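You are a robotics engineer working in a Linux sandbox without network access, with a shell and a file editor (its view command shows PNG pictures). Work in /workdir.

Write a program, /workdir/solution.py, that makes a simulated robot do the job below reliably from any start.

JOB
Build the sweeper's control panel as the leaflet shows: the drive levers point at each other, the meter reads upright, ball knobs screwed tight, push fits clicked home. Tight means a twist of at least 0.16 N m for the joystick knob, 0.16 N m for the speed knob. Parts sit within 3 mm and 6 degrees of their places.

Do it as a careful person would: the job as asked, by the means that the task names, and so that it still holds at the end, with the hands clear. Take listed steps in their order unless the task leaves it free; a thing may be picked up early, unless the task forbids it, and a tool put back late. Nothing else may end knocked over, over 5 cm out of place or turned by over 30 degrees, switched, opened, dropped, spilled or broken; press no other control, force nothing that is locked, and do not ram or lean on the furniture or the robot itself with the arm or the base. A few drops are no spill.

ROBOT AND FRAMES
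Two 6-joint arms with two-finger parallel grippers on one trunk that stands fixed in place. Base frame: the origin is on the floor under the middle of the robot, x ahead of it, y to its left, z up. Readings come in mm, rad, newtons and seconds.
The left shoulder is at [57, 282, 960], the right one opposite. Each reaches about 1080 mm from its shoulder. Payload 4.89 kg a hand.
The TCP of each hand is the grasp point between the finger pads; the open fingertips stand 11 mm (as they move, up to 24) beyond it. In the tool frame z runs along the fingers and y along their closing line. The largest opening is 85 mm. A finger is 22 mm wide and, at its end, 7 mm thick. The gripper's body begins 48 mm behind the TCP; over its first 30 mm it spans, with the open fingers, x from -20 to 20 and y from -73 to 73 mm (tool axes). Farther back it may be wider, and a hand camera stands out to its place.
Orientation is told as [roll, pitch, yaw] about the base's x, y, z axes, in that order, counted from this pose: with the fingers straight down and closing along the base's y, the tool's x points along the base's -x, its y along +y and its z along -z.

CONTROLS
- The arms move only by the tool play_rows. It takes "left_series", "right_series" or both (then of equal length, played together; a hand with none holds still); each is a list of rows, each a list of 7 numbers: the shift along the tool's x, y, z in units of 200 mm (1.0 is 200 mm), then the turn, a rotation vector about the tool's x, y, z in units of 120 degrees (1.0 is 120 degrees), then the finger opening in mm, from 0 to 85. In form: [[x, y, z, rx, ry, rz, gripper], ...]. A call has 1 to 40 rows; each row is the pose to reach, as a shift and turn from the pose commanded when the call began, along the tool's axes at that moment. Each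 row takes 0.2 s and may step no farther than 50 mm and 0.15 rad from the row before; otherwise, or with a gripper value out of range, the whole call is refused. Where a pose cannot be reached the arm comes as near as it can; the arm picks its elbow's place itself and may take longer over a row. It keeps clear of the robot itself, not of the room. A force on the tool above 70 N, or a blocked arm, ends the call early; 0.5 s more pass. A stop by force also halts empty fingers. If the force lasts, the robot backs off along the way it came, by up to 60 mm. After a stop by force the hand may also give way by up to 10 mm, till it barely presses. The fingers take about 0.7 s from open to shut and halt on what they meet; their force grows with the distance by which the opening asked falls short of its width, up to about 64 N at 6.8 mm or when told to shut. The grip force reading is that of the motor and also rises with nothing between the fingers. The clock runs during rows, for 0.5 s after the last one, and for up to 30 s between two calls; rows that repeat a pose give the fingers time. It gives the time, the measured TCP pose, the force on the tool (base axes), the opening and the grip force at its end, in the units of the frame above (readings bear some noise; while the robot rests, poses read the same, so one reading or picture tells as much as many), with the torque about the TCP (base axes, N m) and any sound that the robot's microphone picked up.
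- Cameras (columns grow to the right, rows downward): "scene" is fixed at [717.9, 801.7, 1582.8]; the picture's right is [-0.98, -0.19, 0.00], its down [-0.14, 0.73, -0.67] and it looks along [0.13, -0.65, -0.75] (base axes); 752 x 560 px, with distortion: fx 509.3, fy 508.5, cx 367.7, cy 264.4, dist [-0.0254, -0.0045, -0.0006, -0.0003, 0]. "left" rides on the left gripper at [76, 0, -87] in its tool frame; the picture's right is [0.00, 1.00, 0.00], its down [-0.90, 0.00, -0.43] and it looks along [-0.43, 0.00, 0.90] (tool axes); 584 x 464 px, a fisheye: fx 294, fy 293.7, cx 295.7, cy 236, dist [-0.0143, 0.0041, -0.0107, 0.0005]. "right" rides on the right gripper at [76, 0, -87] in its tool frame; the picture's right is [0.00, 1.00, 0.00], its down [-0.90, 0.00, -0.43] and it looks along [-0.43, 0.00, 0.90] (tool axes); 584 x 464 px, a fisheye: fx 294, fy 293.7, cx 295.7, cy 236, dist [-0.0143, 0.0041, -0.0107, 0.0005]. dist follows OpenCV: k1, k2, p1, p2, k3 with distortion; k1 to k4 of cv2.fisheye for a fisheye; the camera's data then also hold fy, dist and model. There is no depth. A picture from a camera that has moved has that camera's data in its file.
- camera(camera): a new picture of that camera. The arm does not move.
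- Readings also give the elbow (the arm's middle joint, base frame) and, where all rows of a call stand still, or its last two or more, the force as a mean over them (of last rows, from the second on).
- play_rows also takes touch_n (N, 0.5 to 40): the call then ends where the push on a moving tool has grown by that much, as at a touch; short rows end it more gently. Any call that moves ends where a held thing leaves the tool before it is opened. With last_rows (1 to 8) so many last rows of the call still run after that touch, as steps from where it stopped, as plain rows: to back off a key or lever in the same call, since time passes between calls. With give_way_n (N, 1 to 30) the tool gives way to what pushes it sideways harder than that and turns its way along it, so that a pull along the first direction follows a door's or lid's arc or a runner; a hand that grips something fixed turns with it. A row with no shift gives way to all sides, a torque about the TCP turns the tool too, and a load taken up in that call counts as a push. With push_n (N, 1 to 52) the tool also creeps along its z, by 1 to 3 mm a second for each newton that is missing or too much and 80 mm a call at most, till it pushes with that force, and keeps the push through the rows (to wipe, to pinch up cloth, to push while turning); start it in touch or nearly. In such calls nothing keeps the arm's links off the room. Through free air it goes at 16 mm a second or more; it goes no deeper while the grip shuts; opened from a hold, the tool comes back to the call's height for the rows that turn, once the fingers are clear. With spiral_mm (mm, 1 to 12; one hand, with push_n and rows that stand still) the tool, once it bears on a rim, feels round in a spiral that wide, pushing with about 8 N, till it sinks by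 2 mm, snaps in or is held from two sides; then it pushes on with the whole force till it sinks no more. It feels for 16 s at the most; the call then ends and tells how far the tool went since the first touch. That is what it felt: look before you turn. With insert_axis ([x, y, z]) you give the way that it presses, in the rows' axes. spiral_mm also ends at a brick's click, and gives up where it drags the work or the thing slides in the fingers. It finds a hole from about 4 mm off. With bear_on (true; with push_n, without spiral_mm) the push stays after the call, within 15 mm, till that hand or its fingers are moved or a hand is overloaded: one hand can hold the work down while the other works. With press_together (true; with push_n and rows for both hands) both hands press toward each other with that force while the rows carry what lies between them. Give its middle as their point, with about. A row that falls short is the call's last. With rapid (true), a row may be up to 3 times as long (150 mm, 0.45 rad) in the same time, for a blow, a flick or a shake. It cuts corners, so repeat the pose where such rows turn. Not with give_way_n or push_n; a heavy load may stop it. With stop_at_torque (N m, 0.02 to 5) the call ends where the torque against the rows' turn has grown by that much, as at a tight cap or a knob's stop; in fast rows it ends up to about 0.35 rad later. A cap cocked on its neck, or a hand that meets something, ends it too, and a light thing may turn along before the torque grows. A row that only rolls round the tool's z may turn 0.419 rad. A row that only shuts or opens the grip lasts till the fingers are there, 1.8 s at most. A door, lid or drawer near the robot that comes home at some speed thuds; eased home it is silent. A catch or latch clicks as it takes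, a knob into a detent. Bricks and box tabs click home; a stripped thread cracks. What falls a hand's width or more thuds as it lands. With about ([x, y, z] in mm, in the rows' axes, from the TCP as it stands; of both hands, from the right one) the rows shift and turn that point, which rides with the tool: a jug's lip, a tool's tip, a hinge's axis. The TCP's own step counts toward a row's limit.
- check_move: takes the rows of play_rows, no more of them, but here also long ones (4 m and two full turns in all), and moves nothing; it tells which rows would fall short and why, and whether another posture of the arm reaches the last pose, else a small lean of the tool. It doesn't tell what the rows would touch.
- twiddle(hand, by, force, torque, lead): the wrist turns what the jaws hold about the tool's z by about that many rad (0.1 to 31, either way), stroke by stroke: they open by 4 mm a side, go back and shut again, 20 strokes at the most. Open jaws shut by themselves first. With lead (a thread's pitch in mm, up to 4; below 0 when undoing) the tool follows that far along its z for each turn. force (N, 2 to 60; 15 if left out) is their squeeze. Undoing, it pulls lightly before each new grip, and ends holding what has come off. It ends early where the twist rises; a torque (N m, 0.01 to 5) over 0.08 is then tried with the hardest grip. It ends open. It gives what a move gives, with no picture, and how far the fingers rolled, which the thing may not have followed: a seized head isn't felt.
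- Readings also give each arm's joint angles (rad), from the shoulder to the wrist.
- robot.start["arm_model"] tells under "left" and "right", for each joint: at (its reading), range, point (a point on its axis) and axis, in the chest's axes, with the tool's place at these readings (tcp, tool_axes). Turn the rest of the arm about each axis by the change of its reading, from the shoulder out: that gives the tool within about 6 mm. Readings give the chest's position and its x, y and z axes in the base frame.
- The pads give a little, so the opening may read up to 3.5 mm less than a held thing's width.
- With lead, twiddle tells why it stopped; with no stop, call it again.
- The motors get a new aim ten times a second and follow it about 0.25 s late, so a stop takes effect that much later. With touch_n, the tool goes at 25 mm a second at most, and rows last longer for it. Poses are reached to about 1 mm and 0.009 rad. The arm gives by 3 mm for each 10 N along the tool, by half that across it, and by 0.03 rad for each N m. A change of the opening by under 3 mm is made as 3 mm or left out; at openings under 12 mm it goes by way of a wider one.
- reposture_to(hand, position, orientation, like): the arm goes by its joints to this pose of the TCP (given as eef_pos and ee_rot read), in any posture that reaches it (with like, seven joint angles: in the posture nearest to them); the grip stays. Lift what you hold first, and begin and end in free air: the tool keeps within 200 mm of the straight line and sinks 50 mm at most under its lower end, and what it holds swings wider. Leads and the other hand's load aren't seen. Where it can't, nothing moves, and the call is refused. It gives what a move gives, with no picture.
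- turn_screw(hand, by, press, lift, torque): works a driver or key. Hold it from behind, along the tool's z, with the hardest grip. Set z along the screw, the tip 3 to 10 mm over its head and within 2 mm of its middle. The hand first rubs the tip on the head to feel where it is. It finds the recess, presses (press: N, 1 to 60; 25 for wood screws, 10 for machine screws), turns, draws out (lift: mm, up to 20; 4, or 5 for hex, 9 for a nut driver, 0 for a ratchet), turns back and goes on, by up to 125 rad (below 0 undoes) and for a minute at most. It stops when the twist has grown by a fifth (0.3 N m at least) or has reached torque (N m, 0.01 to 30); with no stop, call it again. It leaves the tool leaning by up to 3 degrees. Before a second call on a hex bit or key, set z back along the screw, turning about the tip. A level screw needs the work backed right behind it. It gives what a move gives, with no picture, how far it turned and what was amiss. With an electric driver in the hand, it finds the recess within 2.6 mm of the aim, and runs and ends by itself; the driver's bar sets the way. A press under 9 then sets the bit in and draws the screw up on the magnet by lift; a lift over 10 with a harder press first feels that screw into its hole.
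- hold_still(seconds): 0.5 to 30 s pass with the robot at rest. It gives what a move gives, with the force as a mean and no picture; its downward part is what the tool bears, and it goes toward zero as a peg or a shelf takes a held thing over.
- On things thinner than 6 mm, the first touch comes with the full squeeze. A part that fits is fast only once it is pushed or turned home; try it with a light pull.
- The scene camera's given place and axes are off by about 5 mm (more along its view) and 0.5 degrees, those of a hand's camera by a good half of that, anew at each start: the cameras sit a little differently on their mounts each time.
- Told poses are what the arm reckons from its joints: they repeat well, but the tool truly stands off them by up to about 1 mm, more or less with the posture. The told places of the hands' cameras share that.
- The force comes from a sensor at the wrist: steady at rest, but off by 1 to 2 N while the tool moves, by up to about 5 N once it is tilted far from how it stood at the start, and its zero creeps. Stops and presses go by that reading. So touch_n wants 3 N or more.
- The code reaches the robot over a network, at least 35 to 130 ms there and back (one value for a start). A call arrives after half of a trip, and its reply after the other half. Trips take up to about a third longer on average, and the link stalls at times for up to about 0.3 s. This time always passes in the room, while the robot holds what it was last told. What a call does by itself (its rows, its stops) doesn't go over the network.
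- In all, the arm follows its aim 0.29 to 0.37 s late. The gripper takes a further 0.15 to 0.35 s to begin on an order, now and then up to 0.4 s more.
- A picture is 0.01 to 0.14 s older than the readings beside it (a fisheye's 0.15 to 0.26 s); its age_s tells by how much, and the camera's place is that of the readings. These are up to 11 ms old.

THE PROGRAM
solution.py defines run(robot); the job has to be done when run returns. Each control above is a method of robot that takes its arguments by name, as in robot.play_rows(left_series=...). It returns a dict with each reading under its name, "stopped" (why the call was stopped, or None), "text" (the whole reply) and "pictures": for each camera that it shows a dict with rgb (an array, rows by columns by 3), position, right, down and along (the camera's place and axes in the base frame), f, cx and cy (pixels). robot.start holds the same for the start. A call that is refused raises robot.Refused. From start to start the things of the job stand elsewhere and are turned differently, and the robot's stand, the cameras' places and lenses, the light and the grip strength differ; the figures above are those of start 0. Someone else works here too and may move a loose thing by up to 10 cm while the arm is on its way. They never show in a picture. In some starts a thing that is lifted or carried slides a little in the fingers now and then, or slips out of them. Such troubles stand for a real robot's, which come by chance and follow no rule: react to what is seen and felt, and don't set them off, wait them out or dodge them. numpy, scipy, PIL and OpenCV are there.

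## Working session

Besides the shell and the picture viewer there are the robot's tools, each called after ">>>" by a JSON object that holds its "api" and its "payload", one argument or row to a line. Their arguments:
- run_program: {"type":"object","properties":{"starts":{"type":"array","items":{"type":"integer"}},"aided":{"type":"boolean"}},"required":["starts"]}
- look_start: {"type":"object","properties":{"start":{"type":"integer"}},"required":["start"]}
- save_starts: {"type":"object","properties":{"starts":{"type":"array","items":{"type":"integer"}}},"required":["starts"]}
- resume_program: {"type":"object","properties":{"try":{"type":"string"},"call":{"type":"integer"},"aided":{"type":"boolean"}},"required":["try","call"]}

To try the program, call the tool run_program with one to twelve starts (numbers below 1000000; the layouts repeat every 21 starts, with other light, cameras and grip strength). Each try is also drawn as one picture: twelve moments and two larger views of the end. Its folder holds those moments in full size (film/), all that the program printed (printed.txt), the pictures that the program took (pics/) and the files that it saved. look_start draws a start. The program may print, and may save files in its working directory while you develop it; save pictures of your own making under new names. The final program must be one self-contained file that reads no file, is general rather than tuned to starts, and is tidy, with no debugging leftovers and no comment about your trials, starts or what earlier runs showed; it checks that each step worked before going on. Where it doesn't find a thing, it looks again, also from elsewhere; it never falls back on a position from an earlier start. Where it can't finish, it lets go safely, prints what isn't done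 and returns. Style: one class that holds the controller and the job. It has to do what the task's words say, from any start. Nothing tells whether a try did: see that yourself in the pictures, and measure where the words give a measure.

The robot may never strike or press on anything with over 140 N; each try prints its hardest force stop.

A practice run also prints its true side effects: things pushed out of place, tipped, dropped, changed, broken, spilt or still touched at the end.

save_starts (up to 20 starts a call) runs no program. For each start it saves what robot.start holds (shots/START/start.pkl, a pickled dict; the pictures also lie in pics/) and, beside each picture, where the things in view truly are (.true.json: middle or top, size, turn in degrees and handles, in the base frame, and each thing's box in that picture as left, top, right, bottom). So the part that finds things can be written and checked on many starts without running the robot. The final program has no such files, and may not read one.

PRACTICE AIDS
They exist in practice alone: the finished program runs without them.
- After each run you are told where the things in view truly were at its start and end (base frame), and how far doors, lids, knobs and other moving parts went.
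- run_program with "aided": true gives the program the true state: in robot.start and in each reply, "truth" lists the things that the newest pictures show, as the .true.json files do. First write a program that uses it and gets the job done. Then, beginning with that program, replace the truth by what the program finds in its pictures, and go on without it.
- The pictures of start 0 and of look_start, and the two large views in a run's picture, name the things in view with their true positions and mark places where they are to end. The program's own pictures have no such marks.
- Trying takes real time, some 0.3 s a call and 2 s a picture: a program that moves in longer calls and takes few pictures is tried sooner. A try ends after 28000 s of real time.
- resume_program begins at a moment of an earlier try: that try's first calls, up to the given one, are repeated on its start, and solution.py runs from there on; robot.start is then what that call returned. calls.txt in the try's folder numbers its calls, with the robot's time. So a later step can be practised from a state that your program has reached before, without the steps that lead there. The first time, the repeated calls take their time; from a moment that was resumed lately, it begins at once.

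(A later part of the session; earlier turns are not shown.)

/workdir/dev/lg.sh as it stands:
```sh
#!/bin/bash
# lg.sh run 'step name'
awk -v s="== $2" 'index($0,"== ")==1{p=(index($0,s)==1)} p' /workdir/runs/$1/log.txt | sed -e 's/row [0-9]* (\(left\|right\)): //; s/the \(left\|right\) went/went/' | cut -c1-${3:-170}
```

```bash
cd /workdir/dev; ./lg.sh 023_start28 'joystick boot' 170 | grep -v 'lying\|seek' | head -9; echo; ./lg.sh 023_start31 'broom' 200 | grep  'plan\|found\|TROU'; echo; ./lg.sh 023_start27 'left drive' 170 | grep -v 'seek' ; echo;  ./lg.sh 023_start26 'back grab' 200 | grep -v 'lying\|seek'; ./lg.sh 023_start26 'front grab' 200 | grep -v 'seek'
```

```text
== joystick boot 186 413
 plan right part [837.4 -566.6 750 -90 0 ] tool [837.4 -566.6 771.8] z [0 0 -10] w54 pt(0, 0, 4.5) -> GOAL [823.5 -194.6 790 -67.1 0 ] depth 98 cost 13 cpu 1.3
 measure v41 d=[0 0.9 0 0 0 0 ] n126 s 0.75 a 1.00 
 TROUBLE advance Trouble('the fingers closed to 44 mm on it')
 found [833.2 -561.8 751 0.9 0.5]
 plan right part [833.2 -561.8 751 0.9 0.5] tool [833 -561.8 772.9] z [0.1 0 -10 ] w54 pt(0, 0, 4.5) -> GOAL [823.5 -194.6 790 37.9 0 ] depth 98 cost 10 cpu 1.2
 measure v49 d=[0.2 -0.1 -0 0 0 0 ] n132 s 0.85 a 1.00 
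 inhand v50 d=[-0.7 0.6 -0.3 -0.1 -0.1 -0 ] n80 s 0.26 w 40.8 tilt 0 views 1
 [219 519s] play touch=5 [0 -1.1 66.9 -0.1 0 0.2] F [-0.6 0.2 0.4] w 49.9 g 51.0 touch

 plan right part [968.4 -520.8 750 -90 0 ] tool [968.4 -520.8 782.8] z [0 0 -10] w31 pt(0, 0, 19) -> GOAL [940.5 -209.9 808 -73.6 0 ] depth 12 cost 0 cpu 0.1
 TROUBLE advance Trouble('it slipped out of the fingers')
 found [1013.9 -483.6 774.1 -93.2 179.5]
 plan right part [1013.9 -483.6 774.1 -93.2 179.5] tool [1006.2 -483.6 776.8] z [6.4 -0 -7.7] w31 pt(0, 0, 19) -> via [860.1 -480 773.6 -103.4 179.5] depth 0.0 cost 49 cpu 11.3
 found [858.1 -480.1 774.3 -149.8 179.8]
 plan right part [858.1 -480.1 774.3 -149.8 179.8] tool [850.8 -478.1 776.9] z [6.2 -1.6 -7.7] w31 pt(0, 0, 19) -> via [800 -360 773.6 -142.4 179.8] depth 0.0 cost 48 cpu 21.6
 found [799.6 -360.1 774.3 -141.2 179.4]
 plan right part [799.6 -360.1 774.3 -141.2 179.4] tool [792.2 -358.2 777 ] z [6.2 -1.6 -7.7] w31 pt(0, 0, 19) -> via [860.1 -480.1 773.7 -149.5 179.4] depth 0.0 cost 49 cpu 27.6
 found [858.4 -479.9 774.4 -151.7 179.5]
 plan right part [858.4 -479.9 774.4 -151.7 179.5] tool [851 -477.9 777.1] z [6.2 -1.6 -7.7] w31 pt(0, 0, 19) -> via [800.1 -360.1 773.6 -132.4 179.5] depth 0.0 cost 48 cpu 25.2
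 found [799.3 -360.7 774.4 -141.5 179.7]
 plan right part [799.3 -360.7 774.4 -141.5 179.7] tool [790.1 -355.4 775.2] z [6.6 -3.8 -6.4] w31 pt(0, 0, 19) -> via [810.9 -364.3 765.7 -111.5 90 ] depth 0.0 cost 51 cpu 19.9
 found [808.3 -363.3 765.7 71.2 90.3]
 plan right part [808.3 -363.3 765.7 71.2 90.3] tool [782.4 -354.3 782.5] z [6.1 -2.1 -7.7] w31 pt(0, 0, 19) -> via [800 -360 750 -60 0] depth 0.0 cost 16 cpu 2.2
 plan right part [800 -360 750 -60 0] tool [800 -360 782.8] z [0 0 -10] w31 pt(0, 0, 19) -> GOAL [940.5 -209.9 808 -43.6 0 ] depth 12 cost 1 cpu 0.1

== left drive lever 471 1495
 plan left part [982.5 534.5 752.3 -104.9 2 ] tool [979.4 522.6 869.2] z [0.8 2.8 -9.6] w20 pt(6, 0, 109) -> GOAL [786.1 194.3 759 -84.5 0 ] depth 38 cost 37 cpu 2.7
 measure v110 d=[-0 -0.1 0 0 0.6 0.2] n166 s 0.88 a 0.92 
 inhand v111 d=[0.3 -0.3 -0.1 -0.1 -0.1 -0.5] n37 s 0.94 w 21.3 tilt 15 views 1
 [482 1524s] play touch=5 [-0.2 -0.1 -0.9 -0.1 0 -0.2] F [-0.7 -1.7 -0.2] w 21.3 g 42.0 touch
 [483 1525s] play touch=8 [-0.3 0 -1 -0.1 0.2 -0.3] F [-0.5 -1.2 1.2] w 21.3 g 41.3 touch
 push (12, 8.0) 17
 after v112 d=[0.6 0.3 -4.7 -0.1 -0 -0 ] n160 s 0.86 
 TROUBLE advance Trouble('it does not sit in its place')
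 lying v[113, 114, 115] at [792.1 134.8 790 ] reach 243: [786.7 195.4 758.4 -84.5 1.7] mid [792.3 133.6 839.8] merit 0.79 s 0.77 n228 cpu 32
 found [786.7 195.4 758.4 -84.5 1.7]

== back grab bar 463 1442
 plan right part [1029.9 -219.7 756 -92.1 0 ] tool [1025 -269.5 882.8] z [3.4 -0.1 -9.4] w20 pt(50, 0, 118.7) -> GOAL [897.3 61.2 763 -89.2 0 ] depth 27 cost 22 cpu 1.2
 measure v93 d=[0.5 0.7 0 0.6 -0.4 -0.2] n229 s 0.91 a 0.96 
 [472 1466s] play [929.5 -77.4 1027.4] F [0.7 0.2 2.3] w 37.2 g 0.1 heard: thud
 TROUBLE advance Trouble('it slipped out of the fingers')
 found [967.5 -139.1 786.6 100.1 90 ]
 plan right part [967.5 -139.1 786.6 100.1 90 ] tool [1030.9 -264.9 810.4] z [3.4 0.6 -9.4] w20 pt(-135, 0, 42) -> via [804 -487.7 760.5 60 90 ] depth 0.0 cost 49 cpu 2.9
 measure v97 d=[0.3 -0 1.6 0 0.2 0 ] n180 s 0.85 a 0.87 
 TROUBLE advance Trouble('there is no free way for the right hand')
 TROUBLE set_aside Trouble('there is no free way for the right hand')
 [489 1528s] play touch=4 [1033.1 -264.7 809.9] F [1.1 -0.1 3.3] w 21.3 g 48.4 touch
 found [964.2 -140.3 787 -78.1 90.2]
 plan right part [964.2 -140.3 787 -78.1 90.2] tool [1030.9 -264.2 810.4] z [3.3 0.7 -9.4] w20 pt(135, 0, 42) -> via [804 -487.7 760.5 -120 90 ] depth 0.0 cost 46 cpu 4.5
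 measure v101 d=[0 -0 0.7 -0 0 0 ] n186 s 0.85 a 0.85 
 TROUBLE advance Trouble('there is no free way for the right hand')
 TROUBLE set_aside Trouble('there is no free way for the right hand')
 [507 1587s] play touch=4 [1031.2 -263.8 811.2] F [0.6 -0.5 1.3] w 21.3 g 49.8 touch
 plan right part [1099.8 -222.3 756 -92.1 0 ] tool [1088.6 -296.9 886.6] z [5.7 -0.2 -8.2] w20 pt(75, 0, 118.7) -> GOAL [897.3 61.2 763 -89.2 0 ] depth 27 cost 39 cpu 2.0
 measure v102 d=[-0.5 0.6 0 0.3 -0.1 -0.5] n221 s 0.91 a 0.97 
 inhand v103 d=[0.2 0.6 -0 -0.1 -0 0 ] n139 s 0.88 w 21.3 tilt 35 views 1
 [521 1619s] play touch=5 [-0.3 0.3 1.1 0.2 0.2 0.1] F [1 0.2 1.5] w 21.3 g 46.0 touch
 [522 1620s] play touch=8 [-0.2 0.4 0.8 0.4 0.2 0.1] F [0.7 -0.1 2 ] w 21.3 g 46.4 touch
 [523 1622s] play [-0.7 0.1 -0.5 0.4 0.3 0.1] F [-5.2 -1.2 11 ] w 21.3 g 46.0 heard: snap
 push (46, 1.0) 11
== front grab bar 526 1627
 lying v[104, 105, 106] at [1027.7 -126.3 788 ] reach 306: [963.7 -140.1 787.1 102.4 90.3] mid [1026.8 -126.3 786.7] merit 0.84 s 0.88 n417 cpu 29
 found [963.7 -140.1 787.1 102.4 90.3]
 plan right part [963.7 -140.1 787.1 102.4 90.3] tool [1031.4 -263.5 810.4] z [3.3 0.7 -9.4] w20 pt(-135, 0, 42) -> via [804 -487.7 760.5 60 90 ] depth 0.0 cost 45 cpu 2.7
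 measure v107 d=[0.3 0 0.1 0 -0.2 0 ] n189 s 0.83 a 0.93 
 [539 1686s] play [770.3 -624.3 803.3] F [1.1 1.1 1.3] w 11.1 g 0.0 heard: thud | the held thing left the tool
 TROUBLE advance Trouble('it slipped out of the fingers')
 lying v[108, 109, 110] at [860 -520.4 779.5] reach 306: [765.4 -477.9 760.4 -110.2 89.8] mid [826.1 -500.2 760.6] merit 1.07 s 0.90 n457 cpu 37
 found [765.4 -477.9 760.4 -110.2 89.8]
 plan right part [765.4 -477.9 760.4 -110.2 89.8] tool [882 -377 782.1] z [-3.2 1.2 -9.4] w20 pt(-135, 0, 70) -> via [860 -520 750 -90 0] depth 0.0 cost 28 cpu 5.6
 measure v111 d=[0 -0 -0 -0 -0.1 0 ] n255 s 0.87 a 0.99 
 inhand v112 d=[-1.1 1.3 -1.9 -1.1 0.7 0.8] n133 s 0.85 w 21.3 tilt 70 views 1
 [556 1754s] play touch=3.5 [-0.4 -0.1 0.2 -0.2 -0.1 0.2] F [1.3 0.7 1.2] w 21.3 g 49.7 touch
 plan right part [860 -520 750 -90 0] tool [860 -520 877.3] z [0 0 -10] w20 pt(0, 0, 118.7) -> GOAL [727.4 58.8 763 -89.2 0 ] depth 27 cost 7 cpu 0.6
 measure v113 d=[-0.3 0.3 0 -0.4 0.1 0.3] n291 s 0.94 a 0.98 
 inhand v114 d=[1 0.7 -0.3 0 -0.3 0 ] n146 s 0.98 w 21.3 tilt 0 views 1
 [572 1790s] play touch=5 [0.7 -0.1 -0 -0 -0.1 0.1] F [-0.1 0 -1.7] w 21.3 g 49.2 touch
 [573 1792s] play touch=8 [0.8 -0.2 -0 -0 -0.1 0.2] F [-0.1 0 -0.4] w 21.3 g 49.3 touch
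 [575 1794s] play [1.1 -0.4 -1.2 0.1 -0.1 0.1] F [-5 -2.4 20.8] w 21.3 g 49.4 heard: snap
 push (46, 1.0) 21
```

```bash
cd /workdir/dev; wc -l src/*.py; ls; cat build.py; cat h_dev.py h_exp3.py h_drop.py
```

```text
   111 src/10_head.py
   232 src/20_shapes.py
   238 src/30_models.py
   249 src/40_pictures.py
    86 src/45_finding.py
   146 src/47_searching.py
   192 src/50_motion.py
   250 src/55_planning.py
   295 src/60_seeing.py
   305 src/70_job.py
  2104 total
ba.py
balls.pkl
base0.py
build.py
cal008.pkl
cs.py
done.pkl
done_old.pkl
dv.py
ed.py
geo0.py
h_dev.py
h_drop.py
h_exp1.py
h_exp2.py
h_exp3.py
h_exp4.py
h_exp5.py
h_exp6.py
h_exp7.py
h_exp8.py
h_res.py
h_state.py
h_survey.py
kin0.py
lg.sh
mkstate.py
mock.py
mont.py
pp.sh
src
src_ctx6a
src_ctx7a
src_ctx8a
src_ctx8b
sum1.py
sv.py
t1.py
t10.py
t11.py
t12.py
t13.py
t14.py
t15.py
t16.py
t17.py
t18.py
t19.py
t2.py
t20.py
t21.py
t22.py
t23.py
t24.py
t25.py
t26.py
t27.py
t28.py
t29.py
t3.py
t30.py
t31.py
t32.py
t33.py
t34.py
t35.py
t36.py
t37.py
t38.py
t39.py
t4.py
t40.py
t41.py
t42.py
t43.py
t44.py
t45.py
t46.py
t47.py
t48.py
t49.py
t5.py
t50.py
t51.py
t6.py
t7.py
t8.py
t9.py
truth21.pkl
import sys,glob
src=''.join(open(f).read() for f in sorted(glob.glob('/workdir/dev/src/*.py')))
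for a in sys.argv[1:]: src+='\n\n'+open('/workdir/dev/'+a).read()
open('/workdir/solution.py','w').write(src)
compile(src,'solution.py','exec')
import pickle, traceback, time
np.set_printoptions(precision=1,suppress=True,linewidth=200)
def show(T): return np.r_[T[:3,3],np.degrees(yaw_of(T)),tilt_of(T)].round(1)
def rel(A,B):
    D=inverse(A)@B; return np.r_[D[:3,3],np.degrees(rotvec_of(D))].round(1)
LOG=open('log.txt','w')
def log(*a):
    import re
    LOG.write(re.sub(r' +',' ',' '.join(map(str,a))).replace('[ ','[').replace('. ',' ').replace('.]',']')+'\n'); LOG.flush()
class Capped(Exception): pass
class Dev(PanelBuilder):
    until=1e9
    def follow_rack(self,hand):
        r=super().follow_rack(hand); log(" rack",r,show(self.fixtures[hand][1])); self.mark("RACK"*r); return r
    tag=''; n=0; calls=0; loud=False; fits=[]; goal=None; marks=[]
    def mark(self,m): self.marks.append(m)
    def look(self,hand):
        if self.state['time']>self.until and not any(self.held.values()): raise Capped()
        cam=self.robot.camera; got={}
        class R:
            def camera(_,camera): got.update(cam(camera=camera)); return got
        real,self.robot=self.robot,R()
        try: v=super().look(hand)
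        finally: self.robot=real
        self.n+=1; self.calls+=1; v.n=self.n; v.truth=self.truth=got.get('truth')
        pickle.dump(dict(truth=v.truth,hand=hand,tag=self.tag,raw=v.raw,told=v.told,dist=v.dist,focal=v.focal,centre=v.centre,tool=v.tool,width=self.width(hand),mount=self.mount[hand],white=self.white[hand],panel=self.panel[hand],
            fixtures={k:T for k,(_,T) in self.fixtures.items()},call=self.calls,parts=[(p.kind.name,self.pose_now(p),p.state) for p in self.parts]),open(f'v{self.n:03d}.pkl','wb'))
        return v
    def note(self,what,name,f,T0,more=''):
        log(f' {what} v{self.n} d={rel(T0,f.pose)} n{f.seen} s {f.support:.2f}',f'a {f.agreement:.2f}' if hasattr(f,'agreement') else '',more)
        self.fits.append((what,name,self.n,f.pose,T0)); pickle.dump(self.fits,open('fits.pkl','wb'))
    def measure(self,hand,part,views,*a,**k):
        f=super().measure(hand,part,views,*a,**k); self.note('measure',part.kind.name,f,part.pose); return f
    def inspect(self,hand,part,view):
        f=super().inspect(hand,part,view); G=min(self.goals(hand,part.step or [q for q in LEAFLET if q.name==self.tag][0]),key=lambda g:gap(g.pose,f.pose)[1])
        self.note('after',part.kind.name,f,G.pose); return f
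    def measure_in_hand(self,hand,views):
        T=self.pose_now(self.held[hand]); f=super().measure_in_hand(hand,views)
        if len(views)>1: self.mark('side')
        self.note('inhand',self.held[hand].kind.name,f,T,f'w {self.width(hand)} tilt {180-tilt_of(views[0].tool):.0f} views {len(views)}'+(' MOVED' if f.moved else '')); return f
    def attempt(self,action,*a):
        t=super().attempt(action,*a)
        if t is not None:
            log(' TROUBLE',action.__name__,repr(t))
            if not isinstance(t,Trouble): log(''.join(traceback.format_tb(t.__traceback__)[-4:])); self.mark('EXC')
        return t
    def plan_for(self,part,step):
        t=time.process_time(); p=super().plan_for(part,step); self.goal=None; T=part.pose@p.hold.pose
        log(f' plan {p.hand} part {show(part.pose)} tool {T[:3,3]} z {T[:3,2]*10} w{p.hold.width} pt{p.hold.point} -> {"GOAL" if p.place.final else "via"} {show(p.place.pose)} depth {p.place.depth} cost {p.cost:.0f} cpu {time.process_time()-t:.1f}')
        if not p.place.final: self.mark('via')
        return p
    def find_lying(self,hand,views,part,step,point,reach):
        t=time.process_time(); f=super().find_lying(hand,views,part,step,point,reach)
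        log(f' lying v{[v.n for v in views]} at {point} reach {reach:.0f}: {show(f.pose)} mid {carry(f.pose,part.kind.body.middle)} merit {f.merit:.2f} s {f.support:.2f} n{f.seen} cpu {time.process_time()-t:.0f}')
        self.fits.append(('lying',part.kind.name,[v.n for v in views],f.pose,(point,reach,step.name,part.slot))); pickle.dump(self.fits,open('fits.pkl','wb'))
        return f
    def seek(self,part,step):
        self.mark('seek'); self.goal=None; log(' seek',self.calls); super().seek(part,step); log(' found',show(part.pose))
    def measure_panel(self,hand,view,near):
        f=super().measure_panel(hand,view,near); P=self.panel[hand]; d=carry(inverse(P),carry(f.pose@inverse(P),near))-carry(inverse(P),near)
        if np.abs(d).max()>1.2 or f.support<0.6: log(f' panel d={d} yaw {rel(P,f.pose)[5]} n{f.seen} s {f.support:.2f}')
        return f
    def insert(self,hand,spot):
        self.goal=spot.pose; return super().insert(hand,spot)
    def aim(self,hand,spot,doubtful):
        if self.drops.get(self.tag): self.drop=self.drops[self.tag].pop(0)
        return super().aim(hand,spot,doubtful)
    drops={}
    def push(self,hand,*a):
        self.peak=0; r=super().push(hand,*a); self.mark(f'p{self.peak:.0f}'); log(' push',a,round(self.peak)); return r
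    def press_on(self,part):
        self.mark('T'); log(' thumb'); return super().press_on(part)
    drop=None
    def follow(self,hand,path,opening=None,rest=1):
        if self.drop is not None and self.held[hand] is not None:
            rows,last=[],self.tool(hand)
            for T in path: rows+=self.line(last,T,25.0); last=T
            k=int(self.drop*len(rows)); self.drop=None; first=max(k-2,0)
            if first: super().follow(hand,rows[:first],rest=0)
            self.open_from=k-first; self.mark('forced'); rows=rows[first:k+4]
            self.play(hand,self.line(self.tool(hand),rows[0],48.0)+rows[1:]+rows[-1:]*2)
        super().follow(hand,path,opening,rest)
    open_from=None
    def call(self,control,**a):
        if self.open_from is not None:
            h='left' if 'left_series' in a else 'right'; self.opening[h]=min(85,self.width(h)+16+10*self.held[h].kind.soft)
            for row in a[h+'_series'][self.open_from:]: row[6]=self.opening[h]
            self.open_from=None
        r=super().call(control,**a); self.calls+=1
        extra=[l.split('; the commanded')[0].replace('the force on the tool changed by as much as was asked','touch').replace('it sank and bears again, or is held from two sides','sank').replace(' hand)',')').replace('tool went since the first touch','went').replace('stopped in row','row') for l in r['text'].splitlines() if not l.startswith(('left_','right_','chest','time')) and 'joints allow' not in l and 'stops so far' not in l]
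        h=a.get('hand') or ('left' if 'left_series' in a else 'right'); opts=' '.join(f'{k[:5]}={v:.3g}' for k,v in a.items() if np.isscalar(v) and k!='hand')
        self.peak=max(getattr(self,'peak',0),self.force(h)[2])
        if 'spiral_mm' in a: self.mark('sp')
        for key,m in (('snap','!'),('thud','THUD'),('limit','70N'),('left the tool','DROP'),('crack','CRACK')):
            if key in ' '.join(extra): self.mark(m)
        if extra or self.loud:
            where=rel(self.goal,self.pose_now(self.held[h])) if self.held[h] and self.goal is not None else self.tool(h)[:3,3]
            log(f' [{self.calls} {r["time"]:.0f}s] {control[:4]} {opts} {where} F {self.force(h)} w {self.width(h)} g {r[h+"_grip_force"]}',' | '.join(extra))
        return r
import re
CAP=800; BRIEF=True
def setup(b,robot): pass
def run(robot):
    b=Dev(robot); out=[]; setup(b,robot)
    b.survey()
    for h in HANDS: log(h,show(b.panel[h]),b.mount[h])
    lost=[p.kind.name for p in b.parts if p.state=='lost']
    if lost: out.append('MISSING '+str(lost))
    for st in LEAFLET:
        b.tag=st.name; b.marks=[]; b.goal=None; log('==',st.name,b.calls,round(b.state['time']))
        b.until=b.state['time']+CAP
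        try:
            t=b.attempt(b.do_step,st)
            if t is None and st.name in REVIEW_AFTER:
                log('== review'); b.mark('R'); t=b.attempt(b.review)
        except Capped: t='capped'
        if t: b.mark(f'<FAILED {t}>')
        m=''.join(b.marks)
        if not BRIEF or re.sub(r'[!pR0-9]|side','',m): out.append(st.kind.name+':'+m)
        if t: break
    b.until=1e9
    for h in HANDS:
        b.tag='end'; P=b.panel[h]; x,y=carry(P,(-SIDE[h]*230,-10,0))[:2]; b.attempt(b.take_turn,h); b.attempt(b.look_from,h,x-30,y*SIDE[h],1000); b.attempt(b.park,h)
    log('##',' '.join(out)); print('done' if not t else 'STOPPED',' '.join(out))

def setup(b,robot):
    rng=np.random.default_rng(int(abs(sum(robot.start['right_eef_pos']))*10)+SALT)
    w=np.array([WEIGHT.get(s.kind.name,1.0) for s in LEAFLET])
    b.drops={LEAFLET[i].name:[rng.random()**1.2] for i in rng.choice(len(LEAFLET),NDROP,replace=False,p=w/w.sum())}
    log('drops',b.drops)
SALT=1; NDROP=4; WEIGHT=dict(rest=1.5,speed=0.7,joystick=0.7,seal=0.4,key=1.5,bar=0.7,lever=0.8,boot=0.7)
```

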